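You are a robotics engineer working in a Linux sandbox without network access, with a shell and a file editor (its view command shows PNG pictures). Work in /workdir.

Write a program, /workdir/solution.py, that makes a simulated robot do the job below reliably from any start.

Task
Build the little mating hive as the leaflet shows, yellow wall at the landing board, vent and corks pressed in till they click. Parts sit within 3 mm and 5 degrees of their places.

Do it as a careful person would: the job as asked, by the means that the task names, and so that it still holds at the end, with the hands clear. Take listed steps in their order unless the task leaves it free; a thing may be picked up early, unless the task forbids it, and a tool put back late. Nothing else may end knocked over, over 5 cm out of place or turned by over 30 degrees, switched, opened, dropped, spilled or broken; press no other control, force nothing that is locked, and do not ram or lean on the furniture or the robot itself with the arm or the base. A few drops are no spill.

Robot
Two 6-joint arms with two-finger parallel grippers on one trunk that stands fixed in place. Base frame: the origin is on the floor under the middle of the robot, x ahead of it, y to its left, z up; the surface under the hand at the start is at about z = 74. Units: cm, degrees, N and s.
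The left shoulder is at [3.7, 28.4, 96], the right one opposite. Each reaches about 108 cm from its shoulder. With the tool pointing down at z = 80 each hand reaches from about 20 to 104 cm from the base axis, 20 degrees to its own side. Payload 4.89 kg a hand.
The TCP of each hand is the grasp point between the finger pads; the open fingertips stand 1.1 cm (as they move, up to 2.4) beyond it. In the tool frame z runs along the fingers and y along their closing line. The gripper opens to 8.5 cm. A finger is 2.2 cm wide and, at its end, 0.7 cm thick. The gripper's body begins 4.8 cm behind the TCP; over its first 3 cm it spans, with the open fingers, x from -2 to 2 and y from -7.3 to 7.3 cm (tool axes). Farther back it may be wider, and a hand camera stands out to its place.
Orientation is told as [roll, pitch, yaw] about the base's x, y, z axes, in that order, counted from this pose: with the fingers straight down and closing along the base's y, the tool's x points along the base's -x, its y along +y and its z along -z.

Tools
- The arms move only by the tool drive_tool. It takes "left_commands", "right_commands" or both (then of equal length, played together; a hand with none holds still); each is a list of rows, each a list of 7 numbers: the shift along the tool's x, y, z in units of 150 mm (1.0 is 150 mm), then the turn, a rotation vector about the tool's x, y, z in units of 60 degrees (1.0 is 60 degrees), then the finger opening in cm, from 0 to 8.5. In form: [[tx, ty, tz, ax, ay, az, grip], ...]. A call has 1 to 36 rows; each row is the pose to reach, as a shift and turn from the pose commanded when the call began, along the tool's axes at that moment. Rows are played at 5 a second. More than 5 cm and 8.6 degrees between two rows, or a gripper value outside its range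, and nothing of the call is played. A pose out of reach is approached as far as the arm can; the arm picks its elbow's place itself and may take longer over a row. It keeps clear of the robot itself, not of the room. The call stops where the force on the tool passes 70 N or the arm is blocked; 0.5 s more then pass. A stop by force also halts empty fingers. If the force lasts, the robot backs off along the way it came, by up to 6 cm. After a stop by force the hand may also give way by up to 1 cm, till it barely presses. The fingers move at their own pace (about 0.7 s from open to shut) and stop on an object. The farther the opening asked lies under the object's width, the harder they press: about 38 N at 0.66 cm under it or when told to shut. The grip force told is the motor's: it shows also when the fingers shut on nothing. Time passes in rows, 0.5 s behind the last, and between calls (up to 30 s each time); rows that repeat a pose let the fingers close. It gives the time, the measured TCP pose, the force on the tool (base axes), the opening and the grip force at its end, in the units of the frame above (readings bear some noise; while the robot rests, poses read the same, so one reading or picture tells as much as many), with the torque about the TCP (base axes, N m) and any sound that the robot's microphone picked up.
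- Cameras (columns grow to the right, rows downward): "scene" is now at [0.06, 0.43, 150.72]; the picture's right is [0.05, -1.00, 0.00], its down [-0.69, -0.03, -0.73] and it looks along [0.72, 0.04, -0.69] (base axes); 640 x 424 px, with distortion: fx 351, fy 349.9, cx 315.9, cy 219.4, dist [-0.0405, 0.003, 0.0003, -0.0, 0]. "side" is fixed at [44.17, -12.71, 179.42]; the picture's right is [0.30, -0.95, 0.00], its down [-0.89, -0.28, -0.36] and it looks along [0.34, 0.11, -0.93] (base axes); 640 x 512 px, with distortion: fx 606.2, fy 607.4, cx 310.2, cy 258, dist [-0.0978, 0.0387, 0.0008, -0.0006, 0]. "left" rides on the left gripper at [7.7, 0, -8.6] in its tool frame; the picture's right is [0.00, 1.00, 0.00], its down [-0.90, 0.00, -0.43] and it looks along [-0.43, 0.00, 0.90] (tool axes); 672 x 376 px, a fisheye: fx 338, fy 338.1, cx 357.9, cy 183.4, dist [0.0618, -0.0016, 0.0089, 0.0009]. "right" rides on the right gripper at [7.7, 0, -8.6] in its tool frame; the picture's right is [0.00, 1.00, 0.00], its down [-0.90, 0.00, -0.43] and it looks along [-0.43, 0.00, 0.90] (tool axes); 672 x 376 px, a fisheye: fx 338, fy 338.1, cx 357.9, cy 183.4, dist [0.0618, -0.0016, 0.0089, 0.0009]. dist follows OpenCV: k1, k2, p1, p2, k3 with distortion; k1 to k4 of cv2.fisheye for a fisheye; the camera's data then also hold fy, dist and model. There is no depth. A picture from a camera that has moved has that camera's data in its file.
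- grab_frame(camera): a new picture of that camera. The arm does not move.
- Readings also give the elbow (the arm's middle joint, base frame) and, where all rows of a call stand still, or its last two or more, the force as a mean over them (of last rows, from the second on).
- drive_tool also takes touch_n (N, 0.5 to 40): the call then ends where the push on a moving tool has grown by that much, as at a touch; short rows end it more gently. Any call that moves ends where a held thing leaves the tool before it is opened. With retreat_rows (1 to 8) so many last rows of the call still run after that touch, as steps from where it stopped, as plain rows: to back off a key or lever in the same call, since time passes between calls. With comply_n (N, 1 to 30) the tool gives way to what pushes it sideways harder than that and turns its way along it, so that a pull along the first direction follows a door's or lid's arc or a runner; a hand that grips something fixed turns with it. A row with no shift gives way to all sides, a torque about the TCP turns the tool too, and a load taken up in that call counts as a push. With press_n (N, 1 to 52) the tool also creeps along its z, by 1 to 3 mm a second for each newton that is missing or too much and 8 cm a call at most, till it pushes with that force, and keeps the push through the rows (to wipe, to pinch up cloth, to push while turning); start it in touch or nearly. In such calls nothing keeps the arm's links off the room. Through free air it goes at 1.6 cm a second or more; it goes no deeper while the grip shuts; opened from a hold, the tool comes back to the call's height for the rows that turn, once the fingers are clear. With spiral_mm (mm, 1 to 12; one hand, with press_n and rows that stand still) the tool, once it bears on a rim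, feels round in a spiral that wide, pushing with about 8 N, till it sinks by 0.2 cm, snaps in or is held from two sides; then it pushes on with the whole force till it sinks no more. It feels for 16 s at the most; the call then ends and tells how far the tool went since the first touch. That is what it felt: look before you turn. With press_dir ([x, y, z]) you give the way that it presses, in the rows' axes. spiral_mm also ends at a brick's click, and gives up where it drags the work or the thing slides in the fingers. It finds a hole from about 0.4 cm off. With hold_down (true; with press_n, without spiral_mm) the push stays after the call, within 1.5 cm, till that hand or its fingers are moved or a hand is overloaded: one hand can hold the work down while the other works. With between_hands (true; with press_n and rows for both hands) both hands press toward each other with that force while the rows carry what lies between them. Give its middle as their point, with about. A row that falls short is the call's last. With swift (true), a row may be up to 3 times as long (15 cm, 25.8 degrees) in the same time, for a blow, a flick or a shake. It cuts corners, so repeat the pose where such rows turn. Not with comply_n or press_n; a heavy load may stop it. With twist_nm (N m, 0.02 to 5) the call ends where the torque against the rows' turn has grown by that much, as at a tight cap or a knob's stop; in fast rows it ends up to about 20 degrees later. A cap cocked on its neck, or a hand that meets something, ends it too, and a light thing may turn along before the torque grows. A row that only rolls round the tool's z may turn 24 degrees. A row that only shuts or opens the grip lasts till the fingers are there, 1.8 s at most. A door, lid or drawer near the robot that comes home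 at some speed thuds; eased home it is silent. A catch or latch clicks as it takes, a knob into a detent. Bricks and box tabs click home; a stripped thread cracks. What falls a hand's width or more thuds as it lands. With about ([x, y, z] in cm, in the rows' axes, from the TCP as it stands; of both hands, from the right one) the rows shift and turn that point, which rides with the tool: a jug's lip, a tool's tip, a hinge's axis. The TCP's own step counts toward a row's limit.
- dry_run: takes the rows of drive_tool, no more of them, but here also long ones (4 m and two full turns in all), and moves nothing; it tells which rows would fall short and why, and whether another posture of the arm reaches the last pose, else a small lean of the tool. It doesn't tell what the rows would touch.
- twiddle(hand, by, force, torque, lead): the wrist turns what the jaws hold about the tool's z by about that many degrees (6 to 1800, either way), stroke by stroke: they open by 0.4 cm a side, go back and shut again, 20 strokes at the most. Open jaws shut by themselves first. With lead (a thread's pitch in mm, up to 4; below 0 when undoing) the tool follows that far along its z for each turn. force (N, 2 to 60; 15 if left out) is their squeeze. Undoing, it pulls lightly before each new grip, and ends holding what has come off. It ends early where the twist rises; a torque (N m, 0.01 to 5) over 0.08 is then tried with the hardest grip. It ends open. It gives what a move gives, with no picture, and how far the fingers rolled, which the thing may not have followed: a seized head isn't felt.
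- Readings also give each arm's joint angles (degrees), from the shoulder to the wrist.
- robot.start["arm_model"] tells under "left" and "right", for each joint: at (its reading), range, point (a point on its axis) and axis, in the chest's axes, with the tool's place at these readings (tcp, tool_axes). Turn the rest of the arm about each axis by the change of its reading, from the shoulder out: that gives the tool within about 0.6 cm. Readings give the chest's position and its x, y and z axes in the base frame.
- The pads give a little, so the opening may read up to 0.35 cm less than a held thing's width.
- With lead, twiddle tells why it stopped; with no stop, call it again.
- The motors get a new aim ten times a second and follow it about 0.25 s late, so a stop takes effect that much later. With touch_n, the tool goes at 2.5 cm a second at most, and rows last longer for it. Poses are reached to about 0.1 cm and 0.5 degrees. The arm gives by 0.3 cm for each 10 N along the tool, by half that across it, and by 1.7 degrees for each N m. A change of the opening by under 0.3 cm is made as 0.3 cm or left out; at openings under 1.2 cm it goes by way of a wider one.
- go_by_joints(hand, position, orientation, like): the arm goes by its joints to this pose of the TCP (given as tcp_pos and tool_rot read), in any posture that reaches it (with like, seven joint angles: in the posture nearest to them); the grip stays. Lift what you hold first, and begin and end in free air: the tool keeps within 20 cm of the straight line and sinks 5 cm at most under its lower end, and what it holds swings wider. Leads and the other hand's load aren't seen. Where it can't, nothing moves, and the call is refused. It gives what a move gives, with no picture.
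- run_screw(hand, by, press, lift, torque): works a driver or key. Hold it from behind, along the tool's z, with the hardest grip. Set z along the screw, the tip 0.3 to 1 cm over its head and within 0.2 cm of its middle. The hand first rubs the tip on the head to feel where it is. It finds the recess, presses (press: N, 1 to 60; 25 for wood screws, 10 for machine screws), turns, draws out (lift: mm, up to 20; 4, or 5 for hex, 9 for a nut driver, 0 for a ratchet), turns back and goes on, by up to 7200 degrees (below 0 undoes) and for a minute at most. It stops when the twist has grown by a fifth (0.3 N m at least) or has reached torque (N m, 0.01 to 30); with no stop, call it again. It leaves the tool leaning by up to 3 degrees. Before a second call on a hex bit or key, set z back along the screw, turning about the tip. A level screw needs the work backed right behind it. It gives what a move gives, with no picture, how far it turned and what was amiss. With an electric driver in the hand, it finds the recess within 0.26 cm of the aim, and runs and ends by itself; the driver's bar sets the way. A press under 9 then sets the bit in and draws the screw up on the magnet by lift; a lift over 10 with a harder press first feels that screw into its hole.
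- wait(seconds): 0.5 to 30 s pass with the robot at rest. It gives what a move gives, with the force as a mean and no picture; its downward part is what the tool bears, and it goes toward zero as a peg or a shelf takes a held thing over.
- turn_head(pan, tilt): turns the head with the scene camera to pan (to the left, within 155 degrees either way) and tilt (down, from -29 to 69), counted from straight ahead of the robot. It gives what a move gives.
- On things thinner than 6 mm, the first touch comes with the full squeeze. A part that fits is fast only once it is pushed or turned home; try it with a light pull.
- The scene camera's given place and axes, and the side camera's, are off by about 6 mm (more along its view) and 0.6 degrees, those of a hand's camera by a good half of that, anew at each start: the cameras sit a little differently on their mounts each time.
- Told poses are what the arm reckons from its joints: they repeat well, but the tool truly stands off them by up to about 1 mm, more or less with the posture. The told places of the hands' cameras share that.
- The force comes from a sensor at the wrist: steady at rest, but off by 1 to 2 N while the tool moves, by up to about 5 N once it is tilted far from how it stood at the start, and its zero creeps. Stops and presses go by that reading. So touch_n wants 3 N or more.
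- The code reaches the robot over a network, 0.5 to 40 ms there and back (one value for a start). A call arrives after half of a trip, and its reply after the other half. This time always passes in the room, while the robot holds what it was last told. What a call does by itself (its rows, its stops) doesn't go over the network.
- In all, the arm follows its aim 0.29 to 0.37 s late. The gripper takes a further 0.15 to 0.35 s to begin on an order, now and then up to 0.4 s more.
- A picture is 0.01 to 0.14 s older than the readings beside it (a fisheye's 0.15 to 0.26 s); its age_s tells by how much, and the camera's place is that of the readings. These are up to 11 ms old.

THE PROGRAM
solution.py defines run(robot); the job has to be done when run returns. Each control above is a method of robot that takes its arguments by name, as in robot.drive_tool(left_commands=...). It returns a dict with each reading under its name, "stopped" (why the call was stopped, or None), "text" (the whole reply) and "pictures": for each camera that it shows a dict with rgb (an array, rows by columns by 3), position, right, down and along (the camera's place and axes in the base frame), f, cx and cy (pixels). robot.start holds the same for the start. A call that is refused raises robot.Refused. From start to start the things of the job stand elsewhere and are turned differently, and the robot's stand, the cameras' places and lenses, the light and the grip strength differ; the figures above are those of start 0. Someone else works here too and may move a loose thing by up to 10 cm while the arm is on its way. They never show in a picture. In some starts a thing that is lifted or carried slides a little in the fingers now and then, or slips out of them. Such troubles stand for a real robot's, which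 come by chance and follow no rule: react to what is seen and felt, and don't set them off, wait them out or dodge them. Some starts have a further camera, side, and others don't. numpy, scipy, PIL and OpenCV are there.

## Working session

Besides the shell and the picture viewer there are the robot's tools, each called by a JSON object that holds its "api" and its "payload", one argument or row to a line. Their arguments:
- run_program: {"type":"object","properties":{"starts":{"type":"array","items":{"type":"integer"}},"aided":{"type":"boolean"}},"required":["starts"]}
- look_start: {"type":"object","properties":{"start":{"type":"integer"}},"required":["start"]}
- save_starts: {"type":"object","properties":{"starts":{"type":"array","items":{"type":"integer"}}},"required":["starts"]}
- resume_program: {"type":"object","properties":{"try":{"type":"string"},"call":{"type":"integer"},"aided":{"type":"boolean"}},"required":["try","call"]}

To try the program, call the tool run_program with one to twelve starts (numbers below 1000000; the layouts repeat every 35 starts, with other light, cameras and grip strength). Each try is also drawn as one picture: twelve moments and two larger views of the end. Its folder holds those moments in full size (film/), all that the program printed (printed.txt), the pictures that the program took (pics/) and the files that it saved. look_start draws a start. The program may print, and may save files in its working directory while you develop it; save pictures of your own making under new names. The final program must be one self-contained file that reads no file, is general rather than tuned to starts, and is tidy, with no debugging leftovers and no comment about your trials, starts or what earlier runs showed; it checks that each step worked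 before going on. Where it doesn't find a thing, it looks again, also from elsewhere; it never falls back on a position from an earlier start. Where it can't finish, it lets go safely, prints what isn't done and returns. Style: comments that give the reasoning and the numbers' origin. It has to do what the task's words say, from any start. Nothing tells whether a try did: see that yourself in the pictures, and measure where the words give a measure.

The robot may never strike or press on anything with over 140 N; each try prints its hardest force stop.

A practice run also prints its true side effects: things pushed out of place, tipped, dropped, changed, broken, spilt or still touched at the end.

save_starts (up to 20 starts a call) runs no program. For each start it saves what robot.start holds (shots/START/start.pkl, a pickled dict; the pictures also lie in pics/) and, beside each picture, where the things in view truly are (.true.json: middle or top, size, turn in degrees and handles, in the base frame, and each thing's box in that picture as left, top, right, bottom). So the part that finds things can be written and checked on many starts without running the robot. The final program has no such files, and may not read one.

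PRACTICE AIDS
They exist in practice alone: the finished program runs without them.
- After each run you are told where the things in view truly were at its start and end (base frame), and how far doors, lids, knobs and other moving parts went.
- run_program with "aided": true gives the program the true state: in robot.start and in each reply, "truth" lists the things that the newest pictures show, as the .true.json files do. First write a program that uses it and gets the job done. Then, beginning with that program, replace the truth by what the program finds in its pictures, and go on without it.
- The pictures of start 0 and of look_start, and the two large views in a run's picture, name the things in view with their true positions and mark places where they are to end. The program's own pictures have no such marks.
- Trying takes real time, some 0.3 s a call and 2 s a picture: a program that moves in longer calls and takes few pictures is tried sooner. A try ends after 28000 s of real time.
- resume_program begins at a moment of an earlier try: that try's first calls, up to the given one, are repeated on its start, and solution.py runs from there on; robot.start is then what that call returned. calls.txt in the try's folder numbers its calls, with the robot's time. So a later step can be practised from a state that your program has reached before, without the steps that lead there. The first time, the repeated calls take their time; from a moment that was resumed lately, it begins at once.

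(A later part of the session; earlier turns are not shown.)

View /workdir/tmp/sc0.png

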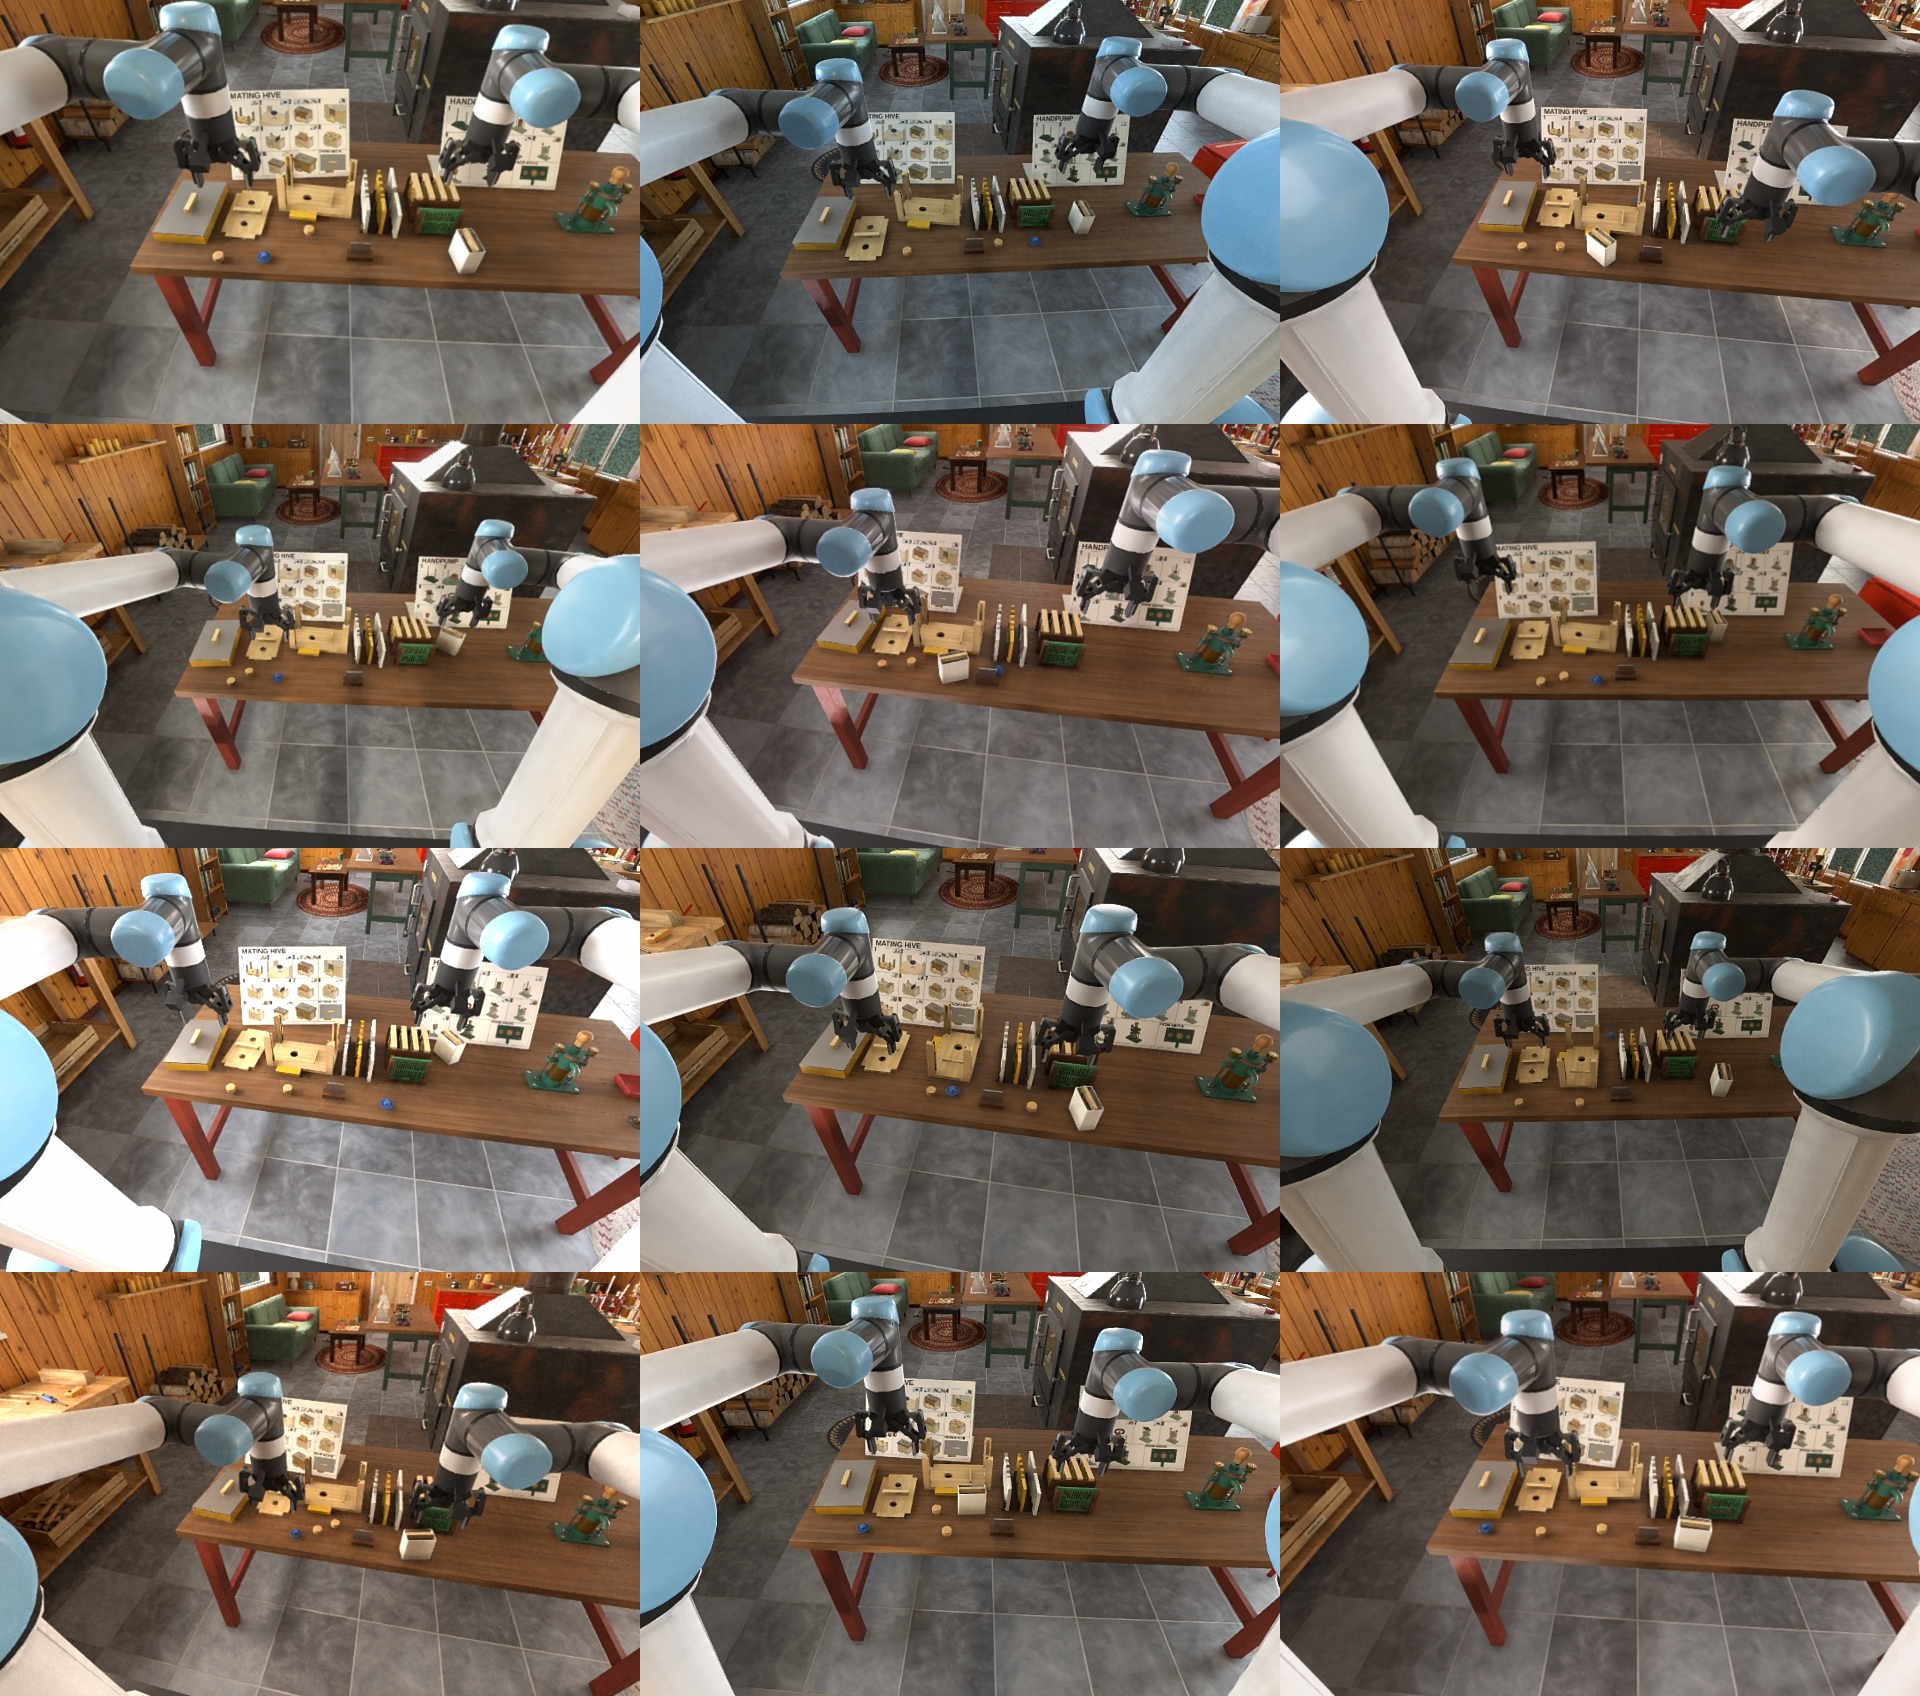

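View /workdir/tmp/leaf.png

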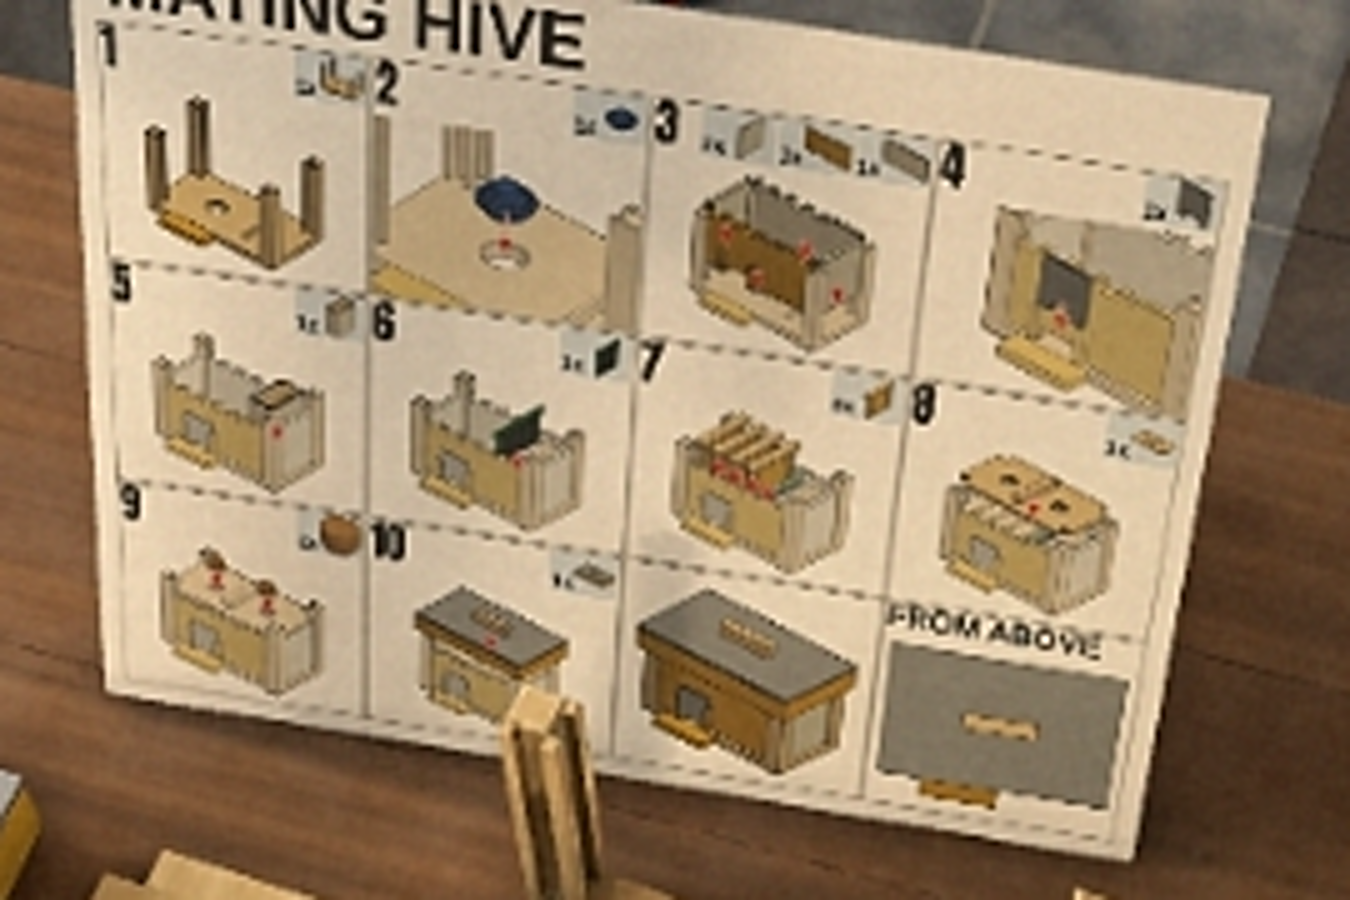

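```bash
cd /workdir; cat > /tmp/lay.py <<'E'
import json,glob,pickle,numpy as np
ab={'comb frame':'fr','cork stopper':'cork','crown board':'crown','end wall':'end','entrance gate':'gate','feeder tub':'feed','hive floor':'floor','hive roof':'roof','queen excluder':'exc','vent insert':'vent','white long wall':'white','yellow front wall':'yel'}
for s in range(35):
    T={}
    for f in sorted(glob.glob(f'shots/{s}/pics/*.true.json')):
        for t in json.load(open(f))['things']:
            T[(t['name'],tuple(t['centre']))]=t
    o=[];seen=set()
    for k in sorted(T): 
        t=T[k]
        if t['name'] in('comb frame',) and t['name'] in seen: continue
        seen.add(t['name'])
        o.append(f"{ab.get(t['name'],t['name'])} {t['centre'][0]:.0f},{t['centre'][1]:.0f},{t['yaw']:.0f}")
    print(s,len(T),set(t['foot_top_z'][0] for t in T.values() if t['name']=='hive floor'),' | '.join(o))
E
python3 /tmp/lay.py
```

```text
0 16 {74.0} fr 87,-38,-90 | cork 62,30,-61 | crown 81,26,-3 | end 78,-20,-90 | end 91,-20,-90 | gate 65,-9,-90 | feed 65,-38,-82 | floor 87,4,-96 | roof 80,43,-2 | exc 76,-32,0 | vent 63,18,139 | white 84,-11,-180 | yel 84,-15,180
1 16 {74.0} fr 87,-38,-90 | cork 65,14,27 | crown 73,29,-1 | end 78,-20,-90 | end 91,-20,-90 | gate 65,-9,-90 | feed 75,-50,91 | floor 84,6,-99 | roof 81,45,-3 | exc 76,-32,0 | vent 68,-31,-122 | white 84,-11,-180 | yel 84,-15,180
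2 16 {74.0} fr 87,-38,-90 | cork 66,20,-124 | crown 87,26,1 | end 78,-20,-90 | end 91,-20,-90 | gate 65,-9,-90 | feed 65,7,-42 | floor 81,6,-91 | roof 84,44,3 | exc 76,-32,0 | vent 94,-5,114 | white 87,-11,177 | yel 84,-15,180
3 16 {74.0} fr 87,-38,-90 | cork 62,35,-60 | crown 86,27,-2 | end 78,-20,-90 | end 91,-20,-90 | gate 65,-9,-90 | feed 86,-49,144 | floor 86,4,-96 | roof 83,46,-175 | exc 76,-32,0 | vent 66,18,-12 | white 84,-11,-180 | yel 84,-15,180
4 16 {74.0} fr 87,-28,-90 | cork 67,36,2 | crown 84,37,1 | end 78,-10,-90 | end 91,-10,-90 | gate 65,1,-90 | feed 66,12,24 | floor 82,16,-92 | roof 84,53,-5 | exc 76,-22,0 | vent 70,-2,105 | white 84,-1,-180 | yel 84,-5,180
5 16 {74.0} fr 87,-38,-90 | cork 62,19,63 | crown 84,27,0 | end 78,-20,-90 | end 91,-20,-90 | gate 65,-9,-90 | feed 88,-45,-88 | floor 84,5,-99 | roof 80,45,-1 | exc 76,-32,0 | vent 63,1,-56 | white 84,-11,-180 | yel 84,-15,180
6 16 {74.0} fr 87,-23,-90 | cork 62,39,-126 | crown 83,41,-5 | end 78,-5,-90 | end 91,-5,-90 | gate 65,6,-90 | feed 91,-33,123 | floor 80,19,-92 | roof 81,59,6 | exc 76,-17,0 | vent 64,-11,-137 | white 84,4,-180 | yel 84,-0,180
7 16 {74.0} fr 87,-28,-90 | cork 66,20,58 | crown 84,39,1 | end 78,-10,-90 | end 91,-10,-90 | gate 65,1,-90 | feed 64,-25,-75 | floor 85,16,177 | roof 81,56,-1 | exc 76,-22,0 | vent 68,13,177 | white 84,-1,-180 | yel 84,-5,180
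8 16 {74.0} fr 87,-38,-90 | cork 63,6,-4 | crown 84,25,2 | end 78,-20,-90 | end 91,-20,-90 | gate 65,-9,-90 | feed 70,-46,-102 | floor 82,7,176 | roof 81,43,3 | exc 76,-32,0 | vent 103,-8,-156 | white 84,-11,-180 | yel 84,-15,180
9 16 {74.0} fr 92,-28,-90 | cork 72,16,-23 | crown 88,35,0 | end 83,-10,-90 | end 96,-10,-90 | gate 70,1,-90 | feed 69,-16,-167 | floor 89,14,-89 | roof 84,54,-5 | exc 81,-22,0 | vent 69,23,149 | white 89,-1,-180 | yel 89,-5,180
10 16 {74.0} fr 92,-38,-90 | cork 69,8,-116 | crown 85,26,1 | end 83,-20,-90 | end 96,-20,-90 | gate 70,-9,-90 | feed 80,0,6 | floor 94,6,-89 | roof 88,44,4 | exc 81,-32,0 | vent 69,34,68 | white 89,-11,-180 | yel 89,-15,180
11 16 {74.0} fr 87,-38,-90 | cork 65,22,101 | crown 86,27,-1 | end 78,-20,-90 | end 91,-20,-90 | gate 65,-9,-90 | feed 65,-21,-6 | floor 87,5,-86 | roof 83,44,1 | exc 76,-32,0 | vent 66,39,-144 | white 84,-11,-180 | yel 84,-15,-180
12 16 {74.0} fr 87,-33,-90 | cork 72,1,86 | crown 83,32,0 | end 78,-15,-90 | end 91,-15,-90 | gate 65,-4,-90 | feed 65,-16,-129 | floor 85,10,95 | roof 71,48,5 | exc 76,-27,0 | vent 64,5,-139 | white 84,-6,-180 | yel 84,-10,180
13 16 {74.0} fr 87,-18,-90 | cork 64,30,-118 | crown 87,49,1 | end 78,0,-90 | end 91,0,-90 | gate 65,11,-90 | feed 66,-1,38 | floor 84,24,-94 | roof 74,65,-1 | exc 76,-12,0 | vent 64,49,76 | white 84,9,-180 | yel 84,5,180
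14 16 {74.0} fr 87,-38,-90 | cork 66,30,145 | crown 84,26,2 | end 78,-20,-90 | end 91,-20,-90 | gate 65,-9,-90 | feed 64,-31,-147 | floor 84,6,-24 | roof 80,43,2 | exc 76,-32,0 | vent 64,5,24 | white 84,-11,-180 | yel 84,-15,-180
15 16 {74.0} fr 87,-28,-90 | cork 96,26,28 | crown 82,37,178 | end 78,-10,-90 | end 91,-10,-90 | gate 65,1,-90 | feed 66,-19,-116 | floor 82,16,-90 | roof 81,53,1 | exc 76,-22,0 | vent 67,16,88 | white 84,-1,-180 | yel 84,-5,-180
16 16 {74.0} fr 92,-33,-90 | cork 75,29,-100 | crown 90,32,-1 | end 83,-15,-90 | end 96,-15,-90 | gate 70,-4,-90 | feed 70,-16,-126 | floor 89,10,-102 | roof 88,49,5 | exc 81,-27,0 | vent 70,9,102 | white 89,-6,-180 | yel 89,-10,180
17 16 {74.0} fr 87,-28,-90 | cork 68,17,-108 | crown 78,36,3 | end 78,-10,-90 | end 91,-10,-90 | gate 65,1,-90 | feed 69,-20,165 | floor 84,16,-85 | roof 78,55,-7 | exc 76,-22,0 | vent 70,24,-147 | white 84,-1,-180 | yel 84,-5,180
18 16 {74.0} fr 87,-28,-90 | cork 63,13,-116 | crown 78,36,-6 | end 78,-10,-90 | end 91,-10,-90 | gate 65,1,-90 | feed 65,-14,-168 | floor 83,14,-91 | roof 78,54,-5 | exc 76,-22,0 | vent 67,19,-109 | white 84,-1,-180 | yel 84,-5,180
19 16 {74.0} fr 87,-18,-90 | cork 63,38,-85 | crown 88,47,-3 | end 78,0,-90 | end 91,0,-90 | gate 65,11,-90 | feed 70,6,-178 | floor 87,26,-86 | roof 84,64,-1 | exc 76,-12,0 | vent 63,30,-109 | white 84,9,-180 | yel 84,5,180
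20 16 {74.0} fr 87,-33,-90 | cork 63,9,-126 | crown 84,32,0 | end 78,-15,-90 | end 91,-15,-90 | gate 65,-4,-90 | feed 66,-24,-20 | floor 79,11,-84 | roof 82,47,0 | exc 76,-27,0 | vent 62,27,-179 | white 84,-6,-180 | yel 84,-10,-180
21 16 {74.0} fr 87,-33,-90 | cork 63,36,91 | crown 84,32,0 | end 78,-15,-90 | end 91,-15,-90 | gate 65,-4,-90 | feed 65,-23,-136 | floor 86,11,102 | roof 83,48,0 | exc 76,-27,0 | vent 70,-7,103 | white 84,-6,-180 | yel 84,-10,180
22 16 {74.0} fr 92,-33,-90 | cork 76,-9,163 | crown 91,33,9 | end 83,-15,-90 | end 96,-15,-90 | gate 70,-4,-90 | feed 70,-24,73 | floor 89,10,-146 | roof 80,51,178 | exc 81,-27,0 | vent 70,11,-104 | white 90,-6,179 | yel 89,-10,180
23 16 {74.0} fr 87,-18,-90 | cork 64,45,124 | crown 86,47,-1 | end 78,0,-90 | end 91,0,-90 | gate 65,11,-90 | feed 63,-1,1 | floor 82,25,72 | roof 74,64,-6 | exc 76,-12,0 | vent 65,29,-103 | white 84,9,-180 | yel 84,5,180
24 16 {74.0} fr 87,-38,-90 | cork 66,20,137 | crown 84,27,0 | end 78,-20,-90 | end 91,-20,-90 | gate 65,-9,-90 | feed 65,-21,171 | floor 81,7,-85 | roof 82,44,3 | exc 76,-32,0 | vent 67,1,-63 | white 84,-11,-180 | yel 84,-15,-180
25 16 {74.0} fr 87,-28,-90 | cork 68,19,-70 | crown 80,36,0 | end 78,-10,-90 | end 91,-10,-90 | gate 65,1,-90 | feed 66,-18,99 | floor 83,16,-87 | roof 80,54,3 | exc 76,-22,0 | vent 67,12,-110 | white 84,-1,-180 | yel 84,-5,180
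26 16 {74.0} fr 87,-33,-90 | cork 68,27,-165 | crown 84,31,4 | end 78,-15,-90 | end 91,-15,-90 | gate 65,-4,-90 | feed 63,-24,-34 | floor 80,13,-6 | roof 80,50,173 | exc 76,-27,0 | vent 69,-10,-88 | white 84,-6,-180 | yel 84,-10,180
27 16 {74.0} fr 87,-23,-90 | cork 63,45,36 | crown 84,41,1 | end 78,-5,-90 | end 91,-5,-90 | gate 65,6,-90 | feed 66,-20,-27 | floor 79,20,-103 | roof 79,59,-1 | exc 76,-17,0 | vent 63,22,-54 | white 84,4,-180 | yel 84,-0,180
28 16 {74.0} fr 87,-28,-90 | cork 63,42,-169 | crown 84,37,0 | end 78,-10,-90 | end 91,-10,-90 | gate 65,1,-90 | feed 68,-29,-165 | floor 81,14,-84 | roof 81,54,0 | exc 76,-22,0 | vent 67,29,97 | white 82,-1,180 | yel 84,-5,180
29 16 {74.0} fr 87,-38,-90 | cork 98,16,-47 | crown 85,27,-5 | end 78,-20,-90 | end 91,-20,-90 | gate 65,-9,-90 | feed 66,-24,76 | floor 82,6,-90 | roof 80,44,5 | exc 76,-32,0 | vent 66,0,106 | white 84,-11,-180 | yel 84,-15,180
30 16 {74.0} fr 87,-23,-90 | cork 60,40,-23 | crown 82,41,1 | end 78,-5,-90 | end 91,-5,-90 | gate 65,6,-90 | feed 65,17,-45 | floor 85,19,-80 | roof 78,59,-6 | exc 76,-17,0 | vent 66,31,129 | white 84,4,-180 | yel 84,-0,180
31 16 {74.0} fr 87,-33,-90 | cork 62,14,114 | crown 83,32,0 | end 78,-15,-90 | end 91,-15,-90 | gate 65,-4,-90 | feed 67,-28,-8 | floor 86,10,-104 | roof 83,49,-5 | exc 76,-27,0 | vent 66,34,-56 | white 84,-6,-180 | yel 84,-10,180
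32 16 {74.0} fr 87,-23,-90 | cork 65,41,173 | crown 83,41,0 | end 78,-5,-90 | end 91,-5,-90 | gate 65,6,-90 | feed 67,-23,-155 | floor 81,21,-93 | roof 80,59,-2 | exc 76,-17,0 | vent 61,34,93 | white 84,4,-180 | yel 84,-0,180
33 16 {74.0} fr 87,-28,-90 | cork 64,26,-85 | crown 89,34,2 | end 78,-10,-90 | end 91,-10,-90 | gate 65,1,-90 | feed 86,-37,124 | floor 86,13,-86 | roof 81,54,-5 | exc 76,-22,0 | vent 66,42,-1 | white 84,-1,-180 | yel 84,-5,180
34 16 {74.0} fr 87,-38,-90 | cork 66,29,-157 | crown 85,27,0 | end 78,-20,-90 | end 91,-20,-90 | gate 65,-9,-90 | feed 67,-20,37 | floor 84,9,-4 | roof 82,43,-2 | exc 76,-32,0 | vent 77,-5,-88 | white 84,-11,-180 | yel 84,-15,180
```

{"api": "look_start", "payload": {
  "start": 7
}}

```text
time_s: 0.0
left_tcp_pos: [54.04, 29.38, 101.67]
left_tool_rot: [0.0, 0.0, 0.0]
left_contact_force: [0.0, 0.0, 0.0]
left_wrist_torque: [0.0, 0.0, 0.0]
left_finger_gap: 8.52
left_grasp_force: 0.0
left_joint angles: [-0.9, 1.0, 0.0, 107.8, 108.8, 90.0, -1.0]
left_elbow: [6.7, 41.31, 138.49]
right_tcp_pos: [54.38, -13.58, 104.51]
right_tool_rot: [0.0, 0.0, 0.0]
right_contact_force: [0.0, 0.0, 0.0]
right_wrist_torque: [0.0, 0.0, 0.0]
right_finger_gap: 8.52
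right_grasp_force: 0.0
right_joint angles: [16.6, 8.7, 0.0, 95.0, 103.7, 90.0, 16.6]
right_elbow: [11.9, -39.5, 138.02]
chest position: [-0.01, 0.02, 96.01]
chest axes: [[1.0, 0.0, 0.0], [0.0, 1.0, 0.0], [0.0, 0.0, 1.0]]
head pan, tilt: [9.4, 43.7]
pictures: runs/003_start7/pics/000_scene.png, runs/003_start7/pics/000_right.png, runs/003_start7/pics/000_left.png, runs/003_start7/pics/000_side.png
```

```bash
cd /workdir; python3 - <<'E'
import pickle
for s in range(35):
    d=pickle.load(open(f'shots/{s}/start.pkl','rb'))
    p=d['pictures']
    print(s,[(c,p[c]['rgb'].shape[:2],p[c]['f'],p[c]['cx'],p[c]['cy']) for c in p], d['left_joint angles'])
E
```

```text
0 [('scene', (424, 640), 351.0, 315.9, 219.4), ('right', (376, 672), 338.0, 357.9, 183.4), ('left', (376, 672), 338.0, 357.9, 183.4), ('side', (512, 640), 606.2, 310.2, 258.0)] [9.8, 0.3, 0.0, 96.2, 96.6, 90.0, 9.8]
1 [('scene', (424, 640), 288.6, 315.9, 219.4), ('right', (376, 672), 338.0, 357.9, 183.4), ('left', (376, 672), 338.0, 357.9, 183.4), ('side', (512, 640), 497.6, 310.2, 258.0)] [10.5, 8.0, 0.0, 92.6, 100.6, 90.0, 10.4]
2 [('scene', (424, 640), 308.3, 315.9, 219.4), ('right', (376, 672), 338.0, 357.9, 183.4), ('left', (376, 672), 338.0, 357.9, 183.4), ('side', (512, 640), 635.7, 310.2, 258.0)] [3.1, 11.6, 0.0, 88.4, 99.9, 89.8, 3.1]
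3 [('scene', (424, 640), 275.0, 315.9, 219.4), ('right', (376, 672), 338.0, 357.9, 183.4), ('left', (376, 672), 338.0, 357.9, 183.4), ('side', (512, 640), 462.3, 310.2, 258.0)] [12.4, 12.3, 0.0, 95.6, 107.9, 90.0, 12.4]
4 [('scene', (424, 640), 311.3, 315.9, 219.4), ('right', (376, 672), 338.0, 357.9, 183.4), ('left', (376, 672), 338.0, 357.9, 183.4), ('side', (512, 640), 470.1, 310.2, 258.0)] [3.7, 5.9, 0.0, 100.4, 106.3, 90.0, 3.7]
5 [('scene', (424, 640), 293.4, 315.9, 219.4), ('right', (376, 672), 338.0, 357.9, 183.4), ('left', (376, 672), 338.0, 357.9, 183.4), ('side', (512, 640), 567.7, 310.2, 258.0)] [0.5, 12.9, 0.0, 82.1, 95.0, 90.0, 0.4]
6 [('scene', (424, 640), 309.9, 315.9, 219.4), ('right', (376, 672), 338.0, 357.9, 183.4), ('left', (376, 672), 338.0, 357.9, 183.4), ('side', (512, 640), 507.6, 310.2, 258.0)] [-9.6, -2.6, 0.0, 101.6, 99.0, 90.0, -9.6]
7 [('scene', (424, 640), 335.9, 315.9, 219.4), ('right', (376, 672), 338.0, 357.9, 183.4), ('left', (376, 672), 338.0, 357.9, 183.4), ('side', (512, 640), 492.7, 310.2, 258.0)] [-0.9, 1.0, 0.0, 107.8, 108.8, 90.0, -1.0]
8 [('scene', (424, 640), 278.5, 315.9, 219.4), ('right', (376, 672), 338.0, 357.9, 183.4), ('left', (376, 672), 338.0, 357.9, 183.4), ('side', (512, 640), 491.1, 310.2, 258.0)] [8.8, 15.8, 0.0, 89.9, 105.7, 90.0, 8.8]
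9 [('scene', (424, 640), 310.3, 315.9, 219.4), ('right', (376, 672), 338.0, 357.9, 183.4), ('left', (376, 672), 338.0, 357.9, 183.4), ('side', (512, 640), 415.4, 310.2, 258.0)] [7.6, -0.1, 0.0, 106.1, 106.0, 90.0, 7.6]
10 [('scene', (424, 640), 334.8, 315.9, 219.4), ('right', (376, 672), 338.0, 357.9, 183.4), ('left', (376, 672), 338.0, 357.9, 183.4), ('side', (512, 640), 499.8, 310.2, 258.0)] [10.2, 13.8, 0.0, 81.8, 95.6, 90.0, 10.2]
11 [('scene', (424, 640), 338.7, 315.9, 219.4), ('right', (376, 672), 338.0, 357.9, 183.4), ('left', (376, 672), 338.0, 357.9, 183.4), ('side', (512, 640), 438.8, 310.2, 258.0)] [15.0, 6.2, 0.0, 93.3, 99.4, 90.0, 15.0]
12 [('scene', (424, 640), 287.6, 315.9, 219.4), ('right', (376, 672), 338.0, 357.9, 183.4), ('left', (376, 672), 338.0, 357.9, 183.4), ('side', (512, 640), 610.7, 310.2, 258.0)] [10.7, 7.8, 0.0, 92.8, 100.5, 90.1, 10.6]
13 [('scene', (424, 640), 325.5, 315.9, 219.4), ('right', (376, 672), 338.0, 357.9, 183.4), ('left', (376, 672), 338.0, 357.9, 183.4), ('side', (512, 640), 487.3, 310.2, 258.0)] [-10.2, -3.1, 0.0, 100.4, 97.2, 90.0, -10.2]
14 [('scene', (424, 640), 282.0, 315.9, 219.4), ('right', (376, 672), 338.0, 357.9, 183.4), ('left', (376, 672), 338.0, 357.9, 183.4), ('side', (512, 640), 635.7, 310.2, 258.0)] [5.0, 13.2, 0.0, 86.0, 99.2, 89.9, 5.0]
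15 [('scene', (424, 640), 319.0, 315.9, 219.4), ('right', (376, 672), 338.0, 357.9, 183.4), ('left', (376, 672), 338.0, 357.9, 183.4), ('side', (512, 640), 527.0, 310.2, 258.0)] [2.3, 10.2, 0.0, 85.3, 95.5, 90.0, 2.3]
16 [('scene', (424, 640), 340.5, 315.9, 219.4), ('right', (376, 672), 338.0, 357.9, 183.4), ('left', (376, 672), 338.0, 357.9, 183.4), ('side', (512, 640), 508.2, 310.2, 258.0)] [-7.8, 12.4, 0.0, 97.5, 109.9, 90.0, -7.8]
17 [('scene', (424, 640), 273.2, 315.9, 219.4), ('right', (376, 672), 338.0, 357.9, 183.4), ('left', (376, 672), 338.0, 357.9, 183.4), ('side', (512, 640), 635.7, 310.2, 258.0)] [0.1, 11.1, 0.0, 90.1, 101.2, 90.0, 0.1]
18 [('scene', (424, 640), 285.8, 315.9, 219.4), ('right', (376, 672), 338.0, 357.9, 183.4), ('left', (376, 672), 338.0, 357.9, 183.4), ('side', (512, 640), 376.1, 310.2, 258.0)] [-10.0, 19.2, 0.0, 80.9, 100.1, 90.0, -10.0]
19 [('scene', (424, 640), 360.7, 315.9, 219.4), ('right', (376, 672), 338.0, 357.9, 183.4), ('left', (376, 672), 338.0, 357.9, 183.4), ('side', (512, 640), 479.9, 310.2, 258.0)] [-14.3, 0.5, 0.0, 101.5, 102.2, 90.0, -14.3]
20 [('scene', (424, 640), 277.6, 315.9, 219.4), ('right', (376, 672), 338.0, 357.9, 183.4), ('left', (376, 672), 338.0, 357.9, 183.4), ('side', (512, 640), 453.5, 310.2, 258.0)] [6.1, 22.5, 0.0, 80.1, 102.6, 90.0, 6.1]
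21 [('scene', (424, 640), 300.0, 315.9, 219.4), ('right', (376, 672), 338.0, 357.9, 183.4), ('left', (376, 672), 338.0, 357.9, 183.4), ('side', (512, 640), 511.1, 310.2, 258.0)] [10.9, 3.4, 0.0, 103.5, 106.8, 90.0, 10.9]
22 [('scene', (424, 640), 351.1, 315.9, 219.4), ('right', (376, 672), 338.0, 357.9, 183.4), ('left', (376, 672), 338.0, 357.9, 183.4), ('side', (512, 640), 386.9, 310.2, 258.0)] [15.7, 6.8, 0.0, 92.1, 98.9, 90.0, 15.7]
23 [('scene', (424, 640), 287.0, 315.9, 219.4), ('right', (376, 672), 338.0, 357.9, 183.4), ('left', (376, 672), 338.0, 357.9, 183.4), ('side', (512, 640), 521.7, 310.2, 258.0)] [-14.9, -14.8, 0.0, 118.0, 103.3, 90.0, -14.9]
24 [('scene', (424, 640), 325.7, 315.9, 219.4), ('right', (376, 672), 338.0, 357.9, 183.4), ('left', (376, 672), 338.0, 357.9, 183.4), ('side', (512, 640), 473.9, 310.2, 258.0)] [15.6, 6.3, 0.0, 89.2, 95.5, 90.0, 15.6]
25 [('scene', (424, 640), 340.0, 315.9, 219.4), ('right', (376, 672), 338.0, 357.9, 183.4), ('left', (376, 672), 338.0, 357.9, 183.4), ('side', (512, 640), 432.1, 310.2, 258.0)] [7.2, 4.9, 0.0, 92.2, 97.1, 89.9, 7.2]
26 [('scene', (424, 640), 280.4, 315.9, 219.4), ('right', (376, 672), 338.0, 357.9, 183.4), ('left', (376, 672), 338.0, 357.9, 183.4), ('side', (512, 640), 415.4, 310.2, 258.0)] [4.1, -5.4, 0.0, 100.5, 95.1, 90.0, 4.1]
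27 [('scene', (424, 640), 303.5, 315.9, 219.4), ('right', (376, 672), 338.0, 357.9, 183.4), ('left', (376, 672), 338.0, 357.9, 183.4), ('side', (512, 640), 548.9, 310.2, 258.0)] [-14.4, 0.8, 0.0, 100.5, 101.3, 90.0, -14.4]
28 [('scene', (424, 640), 282.0, 315.9, 219.4), ('right', (376, 672), 338.0, 357.9, 183.4), ('left', (376, 672), 338.0, 357.9, 183.4), ('side', (512, 640), 559.8, 310.2, 258.0)] [-12.8, 9.2, 0.0, 85.7, 94.9, 90.0, -12.8]
29 [('scene', (424, 640), 302.0, 315.9, 219.4), ('right', (376, 672), 338.0, 357.9, 183.4), ('left', (376, 672), 338.0, 357.9, 183.4), ('side', (512, 640), 497.7, 310.2, 258.0)] [12.1, 3.8, 0.0, 99.6, 103.5, 90.0, 12.1]
30 [('scene', (424, 640), 281.1, 315.9, 219.4), ('right', (376, 672), 338.0, 357.9, 183.4), ('left', (376, 672), 338.0, 357.9, 183.4), ('side', (512, 640), 469.3, 310.2, 258.0)] [-6.1, 20.8, 0.0, 84.8, 105.5, 90.0, -6.1]
31 [('scene', (424, 640), 294.1, 315.9, 219.4), ('right', (376, 672), 338.0, 357.9, 183.4), ('left', (376, 672), 338.0, 357.9, 183.4), ('side', (512, 640), 539.9, 310.2, 258.0)] [6.2, -0.6, 0.0, 109.9, 109.3, 90.0, 6.3]
32 [('scene', (424, 640), 340.4, 315.9, 219.4), ('right', (376, 672), 338.0, 357.9, 183.4), ('left', (376, 672), 338.0, 357.9, 183.4), ('side', (512, 640), 442.2, 310.2, 258.0)] [-4.1, -3.1, 0.0, 103.8, 100.7, 90.0, -4.1]
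33 [('scene', (424, 640), 331.3, 315.9, 219.4), ('right', (376, 672), 338.0, 357.9, 183.4), ('left', (376, 672), 338.0, 357.9, 183.4), ('side', (512, 640), 454.2, 310.2, 258.0)] [-3.9, 5.6, 0.0, 101.7, 107.3, 89.9, -3.8]
34 [('scene', (424, 640), 315.3, 315.9, 219.4), ('right', (376, 672), 338.0, 357.9, 183.4), ('left', (376, 672), 338.0, 357.9, 183.4), ('side', (512, 640), 480.8, 310.2, 258.0)] [8.6, -1.1, 0.0, 95.8, 94.8, 90.0, 8.5]
```

View /workdir/runs/003_start7/pics/000_side.png

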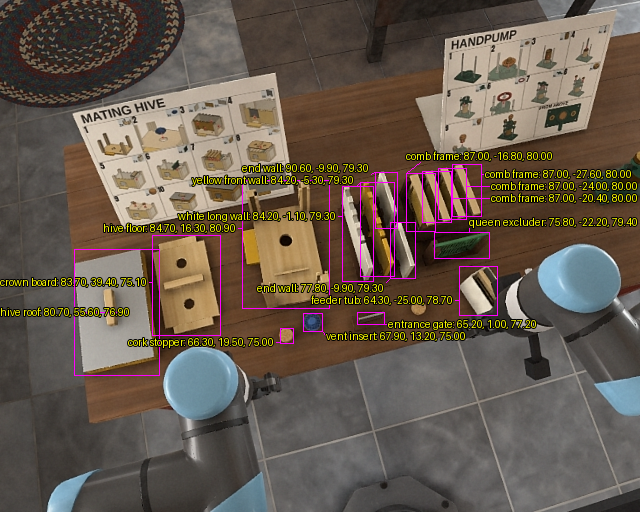

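```bash
cd /workdir; ls -R runs | head -30; cat shots/7/pics/000_side.true.json | head -c 1500; which gcc g++ cc clang; python3 -c "import matplotlib" ; python3 -c "import numba"; python3 -c "import mujoco"; pip list 2>/dev/null | head -40
```

```text
runs:
003_start7

runs/003_start7:
pics

runs/003_start7/pics:
000_left.json
000_left.png
000_right.json
000_right.png
000_scene.json
000_scene.png
000_side.json
000_side.png
{"time_s": 0.0, "things": [{"name": "hive floor", "centre": [84.7, 16.3, 80.9], "size": [23.2, 16.6, 13.8], "yaw": 177.0, "tilt": 0, "foot_top_z": [74.0, 87.8], "box": [242, 180, 329, 308]}, {"name": "yellow front wall", "centre": [84.2, -5.3, 79.3], "size": [19.7, 1.8, 9.6], "yaw": 180.0, "tilt": 0, "foot_top_z": [74.5, 84.1], "box": [360, 182, 394, 276]}, {"name": "white long wall", "centre": [84.2, -1.1, 79.3], "size": [19.7, 1.0, 9.6], "yaw": -180.0, "tilt": 0, "foot_top_z": [74.5, 84.1], "box": [342, 186, 373, 281]}, {"name": "end wall", "centre": [77.8, -9.9, 79.3], "size": [1.0, 10.1, 9.6], "yaw": -90.0, "tilt": 0, "foot_top_z": [74.5, 84.1], "box": [390, 222, 415, 278]}, {"name": "end wall", "centre": [90.6, -9.9, 79.3], "size": [1.0, 10.1, 9.6], "yaw": -90.0, "tilt": 0, "foot_top_z": [74.5, 84.1], "box": [375, 172, 397, 228]}, {"name": "comb frame", "centre": [87.0, -16.8, 80.0], "size": [1.7, 12.4, 8.4], "yaw": -90.0, "tilt": 0, "foot_top_z": [75.8, 84.2], "box": [406, 173, 435, 231]}, {"name": "comb frame", "centre": [87.0, -20.4, 80.0], "size": [1.7, 12.4, 8.4], "yaw": -90.0, "tilt": 0, "foot_top_z": [75.8, 84.2], "box": [422, 171, 451, 222]}, {"name": "comb frame", "centre": [87.0, -24.0, 80.0], "size": [1.7, 12.4, 8.4], "yaw": -90.0, "tilt": 0, "foot_top_z": [75.8, 84.2], "box": [438, 168, 466, 219]}, {"name": "comb frame", "centre": [87.0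, -27.6, 80.0], "size": [1.7, 12.4, 8.4], "yaw": -90.0, "tilt": 0, "foot_top_z": [75.8, 84.2], "box": [452, 164, 481, 216]}, which: no gcc in (/usr/local/sbin:/usr/local/bin:/usr/sbin:/usr/bin:/sbin:/bin)
which: no g++ in (/usr/local/sbin:/usr/local/bin:/usr/sbin:/usr/bin:/sbin:/bin)
which: no cc in (/usr/local/sbin:/usr/local/bin:/usr/sbin:/usr/bin:/sbin:/bin)
which: no clang in (/usr/local/sbin:/usr/local/bin:/usr/sbin:/usr/bin:/sbin:/bin)
Traceback (most recent call last):
  File "<string>", line 1, in <module>
    import matplotlib
ModuleNotFoundError: No module named 'matplotlib'
Traceback (most recent call last):
  File "<string>", line 1, in <module>
    import numba
ModuleNotFoundError: No module named 'numba'
```

```bash
mkdir -p /workdir/dev && cd /workdir && cat > dev/cam.py <<'E'
import numpy as np, cv2, json
def load(path):
    p=json.load(open(path.replace('.png','.json')))
    for k in ('position','right','down','along','dist'): p[k]=np.array(p[k],float)
    p['rgb']=cv2.imread(path)[:,:,::-1].copy()
    return p
def Rc(p):
    R=np.stack([p['right'],p['down'],p['along']],1)
    u,_,v=np.linalg.svd(R); return u@v
def proj(p,X):
    X=np.atleast_2d(np.array(X,float)); c=(X-p['position'])@Rc(p)
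    d=p['dist']
    if p['model']=='fisheye':
        r=np.hypot(c[:,0],c[:,1]); th=np.arctan2(r,c[:,2]); t2=th*th
        td=th*(1+t2*(d[0]+t2*(d[1]+t2*(d[2]+t2*d[3])))); s=td/np.maximum(r,1e-9)
        x,y=c[:,0]*s,c[:,1]*s
    else:
        a,b=c[:,0]/c[:,2],c[:,1]/c[:,2]; r2=a*a+b*b; k=1+r2*(d[0]+r2*(d[1]+r2*d[4]))
        x=a*k+2*d[2]*a*b+d[3]*(r2+2*a*a); y=b*k+d[2]*(r2+2*b*b)+2*d[3]*a*b
    return np.stack([x*p['f']+p['cx'],y*p['fy']+p['cy']],1)
def ray(p,uv):
    uv=np.atleast_2d(np.array(uv,float)); d=p['dist']
    x=(uv[:,0]-p['cx'])/p['f']; y=(uv[:,1]-p['cy'])/p['fy']
    if p['model']=='fisheye':
        td=np.hypot(x,y); th=td.copy()
        for _ in range(12):
            t2=th*th; th=td/(1+t2*(d[0]+t2*(d[1]+t2*(d[2]+t2*d[3]))))
        s=np.sin(th)/np.maximum(td,1e-9); c=np.stack([x*s,y*s,np.cos(th)],1)
    else:
        a,b=x.copy(),y.copy()
        for _ in range(12):
            r2=a*a+b*b;k=1+r2*(d[0]+r2*(d[1]+r2*d[4]))
            a,b=(x-2*d[2]*a*b-d[3]*(r2+2*a*a))/k,(y-d[2]*(r2+2*b*b)-2*d[3]*a*b)/k
        c=np.stack([a,b,np.ones_like(a)],1); c/=np.linalg.norm(c,axis=1)[:,None]
    return c@Rc(p).T
def onz(p,uv,z):
    r=ray(p,uv); return p['position']+r*((z-p['position'][2])/r[:,2])[:,None]
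def tri(ps,uvs):
    A=np.zeros((3,3));b=np.zeros(3)
    for p,uv in zip(ps,uvs):
        r=ray(p,uv)[0];M=np.eye(3)-np.outer(r,r);A+=M;b+=M@p['position']
    return np.linalg.solve(A,b)
E
python3 - <<'E'
import sys; sys.path.insert(0,'dev')
from cam import *
a=load('shots/0/pics/000_scene.png'); b=load('shots/0/pics/000_side.png')
print(onz(b,[(171,138),(377,171)],74.3))
print(tri([a,b],[(349,89),(404,19)]))
E
```

```text
[[ 99.11542537  34.12211001  74.3       ]
 [104.17096838  -7.71273241  74.3       ]]
[118.94190423  -5.46512083 100.42274734]
```

```bash
cd /workdir && cat > dev/mot0.py <<'E'
import numpy as np, time, pickle
from scipy.spatial.transform import Rotation as Rot
R0=np.diag([-1.,1,-1])
def rpy(r,p,y): return Rot.from_euler('xyz',[r,p,y],degrees=True).as_matrix()@R0
def ypose(yaw,tilt=0,roll=0):
    return Rot.from_euler('xyz',[roll,-tilt,yaw],degrees=True).as_matrix()@R0
class Arm:
    def __init__(s,robot,side):
        s.robot=robot; s.side=side; s.take(robot.start); s.grip=min(8.5,robot.start[side+'_finger_gap'])
    def take(s,r):
        s.r=r; s.p=np.array(r[s.side+'_tcp_pos'],float); s.R=rpy(*r[s.side+'_tool_rot'])
    def rows(s,p,R,grip,step=4.5,dstep=8.0):
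        d=s.R.T@(np.array(p,float)-s.p); w=Rot.from_matrix(s.R.T@R).as_rotvec(degrees=True)
        n=int(max(1,np.ceil(np.linalg.norm(d)/step),np.ceil(np.linalg.norm(w)/dstep)))
        return [[*(d*k/n/15),*(w*k/n/60),grip] for k in range(1,n+1)]
    def go(s,p,R=None,grip=None,step=4.5,hold=1,**kw):
        if R is None: R=s.R
        if grip is not None: s.grip=grip
        rows=s.rows(p,R,s.grip,step); rows+=rows[-1:]*hold
        r=s.robot.drive_tool(**{s.side+'_commands':[[float(v) for v in x] for x in rows[:36]]},**kw); s.take(r)
        e=np.linalg.norm(s.p-p)
        if e>0.3 or r['stopped']: print('go',s.side,np.round(p,2),'got',s.p,r['stopped'])
        return r
    def cam(s,c,R):
        return s.go(np.array(c,float)-R@np.array([7.7,0,-8.6]),R)
    def look(s,target,dist,yaw,tilt):
        R=ypose(yaw,tilt); al=R@np.array([-.43,0,.903])
        r=s.cam(np.array(target,float)-dist*al,R); return r
E
cat dev/mot0.py > solution.py; cat >> solution.py <<'E'
def run(robot):
    L=Arm(robot,'left'); Rr=Arm(robot,'right')
    t=time.time()
    r=L.go([60,20,112],ypose(0,30))
    print(r['text'],list(r.keys()),list(r['pictures']))
    for y in (27,14,1):
        for z,x in ((94,111.5),(83,106)):
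            r=L.look([x+(14-y)*0.12,y,z],25,7,33); print(L.p,r['time_s'],time.time()-t)
            g=robot.grab_frame(camera='left')
    print(g['text'],list(g.keys()))
    L.go([60,30,112],ypose(0,0))
E
```

```text
(no output)
```

{"api": "run_program", "payload": {
  "starts": [0],
  "aided": true
}}

```text
start 0: the program ran to its end; ended at 16 s after 14 calls; force stops 0; side effects: none; picture: runs/004_start0/film.png
truly, at the start (base frame, cm): hive floor middle [87.2, 4.1, 80.9], turned -96.0 degrees; yellow front wall middle [84.2, -15.3, 79.3], turned 180.0 degrees; white long wall middle [84.2, -11.1, 79.3], turned -180.0 degrees; end wall middle [77.8, -19.9, 79.3], turned -90.0 degrees; end wall middle [90.6, -19.9, 79.3], turned -90.0 degrees; comb frame middle [87.0, -26.8, 80.0], turned -90.0 degrees; comb frame middle [87.0, -30.4, 80.0], turned -90.0 degrees; comb frame middle [87.0, -34.0, 80.0], turned -90.0 degrees; comb frame middle [87.0, -37.6, 80.0], turned -90.0 degrees; queen excluder middle [75.8, -32.2, 79.4], turned 0.0 degrees; feeder tub middle [65.3, -38.0, 78.7], turned -82.0 degrees; entrance gate middle [65.2, -9.0, 77.2], turned -90.0 degrees; crown board middle [81.4, 25.9, 75.1], turned -3.0 degrees; hive roof middle [80.3, 43.2, 76.9], turned -2.0 degrees; vent insert middle [63.1, 17.8, 75.0], turned 139.0 degrees; cork stopper middle [62.1, 30.5, 75.0], turned -61.0 degrees
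truly, at the end (base frame, cm): hive floor middle [87.2, 4.1, 80.9], turned -96.0 degrees; yellow front wall middle [84.2, -15.3, 79.3], turned 180.0 degrees; white long wall middle [84.2, -11.1, 79.3], turned -180.0 degrees; end wall middle [77.8, -19.9, 79.3], turned -90.0 degrees; end wall middle [90.6, -19.9, 79.3], turned -90.0 degrees; comb frame middle [87.0, -26.8, 80.0], turned -90.0 degrees; comb frame middle [87.0, -30.4, 80.0], turned -90.0 degrees; comb frame middle [87.0, -34.0, 80.0], turned -90.0 degrees; comb frame middle [87.0, -37.6, 80.0], turned -90.0 degrees; queen excluder middle [75.8, -32.2, 79.4], turned 0.0 degrees; feeder tub middle [65.3, -38.0, 78.7], turned -82.0 degrees; entrance gate middle [65.2, -9.0, 77.2], turned -90.0 degrees; crown board middle [81.4, 25.9, 75.1], turned -3.0 degrees; hive roof middle [80.3, 43.2, 76.9], turned -2.0 degrees; vent insert middle [63.1, 17.8, 75.0], turned 139.0 degrees; cork stopper middle [62.1, 30.5, 75.0], turned -61.0 degrees
time_s: 1.7
left_tcp_pos: [59.99, 19.99, 112.0]
left_tool_rot: [0.1, -29.8, -0.1]
left_contact_force: [0.4, 0.1, -0.6]
left_wrist_torque: [0.0, -0.02, 0.0]
left_finger_gap: 8.51
left_grasp_force: 0.1
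left_joint angles: [11.3, -1.4, 0.0, 106.8, 134.7, 95.7, 9.7]
left_elbow: [4.8, 41.49, 138.49]
right_tcp_pos: [61.23, -29.58, 105.77]
right_tool_rot: [0.0, 0.0, 0.0]
right_contact_force: [-0.1, 0.2, -0.3]
right_wrist_torque: [-0.03, -0.01, 0.0]
right_finger_gap: 8.51
right_grasp_force: 0.1
right_joint angles: [-1.0, 9.0, 0.0, 92.8, 101.8, 90.0, -1.0]
right_elbow: [12.59, -41.39, 137.99]
left joints allow a turn about the tool's z of: [180.0, -160.0]
chest position: [0.01, 0.0, 95.99]
chest axes: [[1.0, 0.0, 0.0], [0.0, 1.0, 0.0], [0.0, 0.0, 1.0]]
head pan, tilt: [2.8, 43.5] ['stopped', 'text', 'time_s', 'left_tcp_pos', 'left_tool_rot', 'left_contact_force', 'left_wrist_torque', 'left_finger_gap', 'left_grasp_force', 'left_joint angles', 'left_elbow', 'right_tcp_pos', 'right_tool_rot', 'right_contact_force', 'right_wrist_torque', 'right_finger_gap', 'right_grasp_force', 'right_joint angles', 'right_elbow', "left joints allow a turn about the tool's z of", 'chest position', 'chest axes', 'head pan, tilt', 'truth', 'pictures'] []
[ 99.82  25.79 104.11] 4.6 3.0441014766693115
[94.48 25.66 93.14] 6.1 5.394335508346558
[101.34  12.76 103.96] 8.3 8.32499885559082
[95.96 12.74 93.14] 10.1 10.613735675811768
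go left [102.97  -0.24 104.06] got [99.77  5.52 99.23] None
[99.77  5.52 99.23] 11.4 12.35678219795227
[97.45 -0.22 93.11] 12.7 14.473373413085938
taken ['stopped', 'text', 'taken', 'truth', 'pictures']
```

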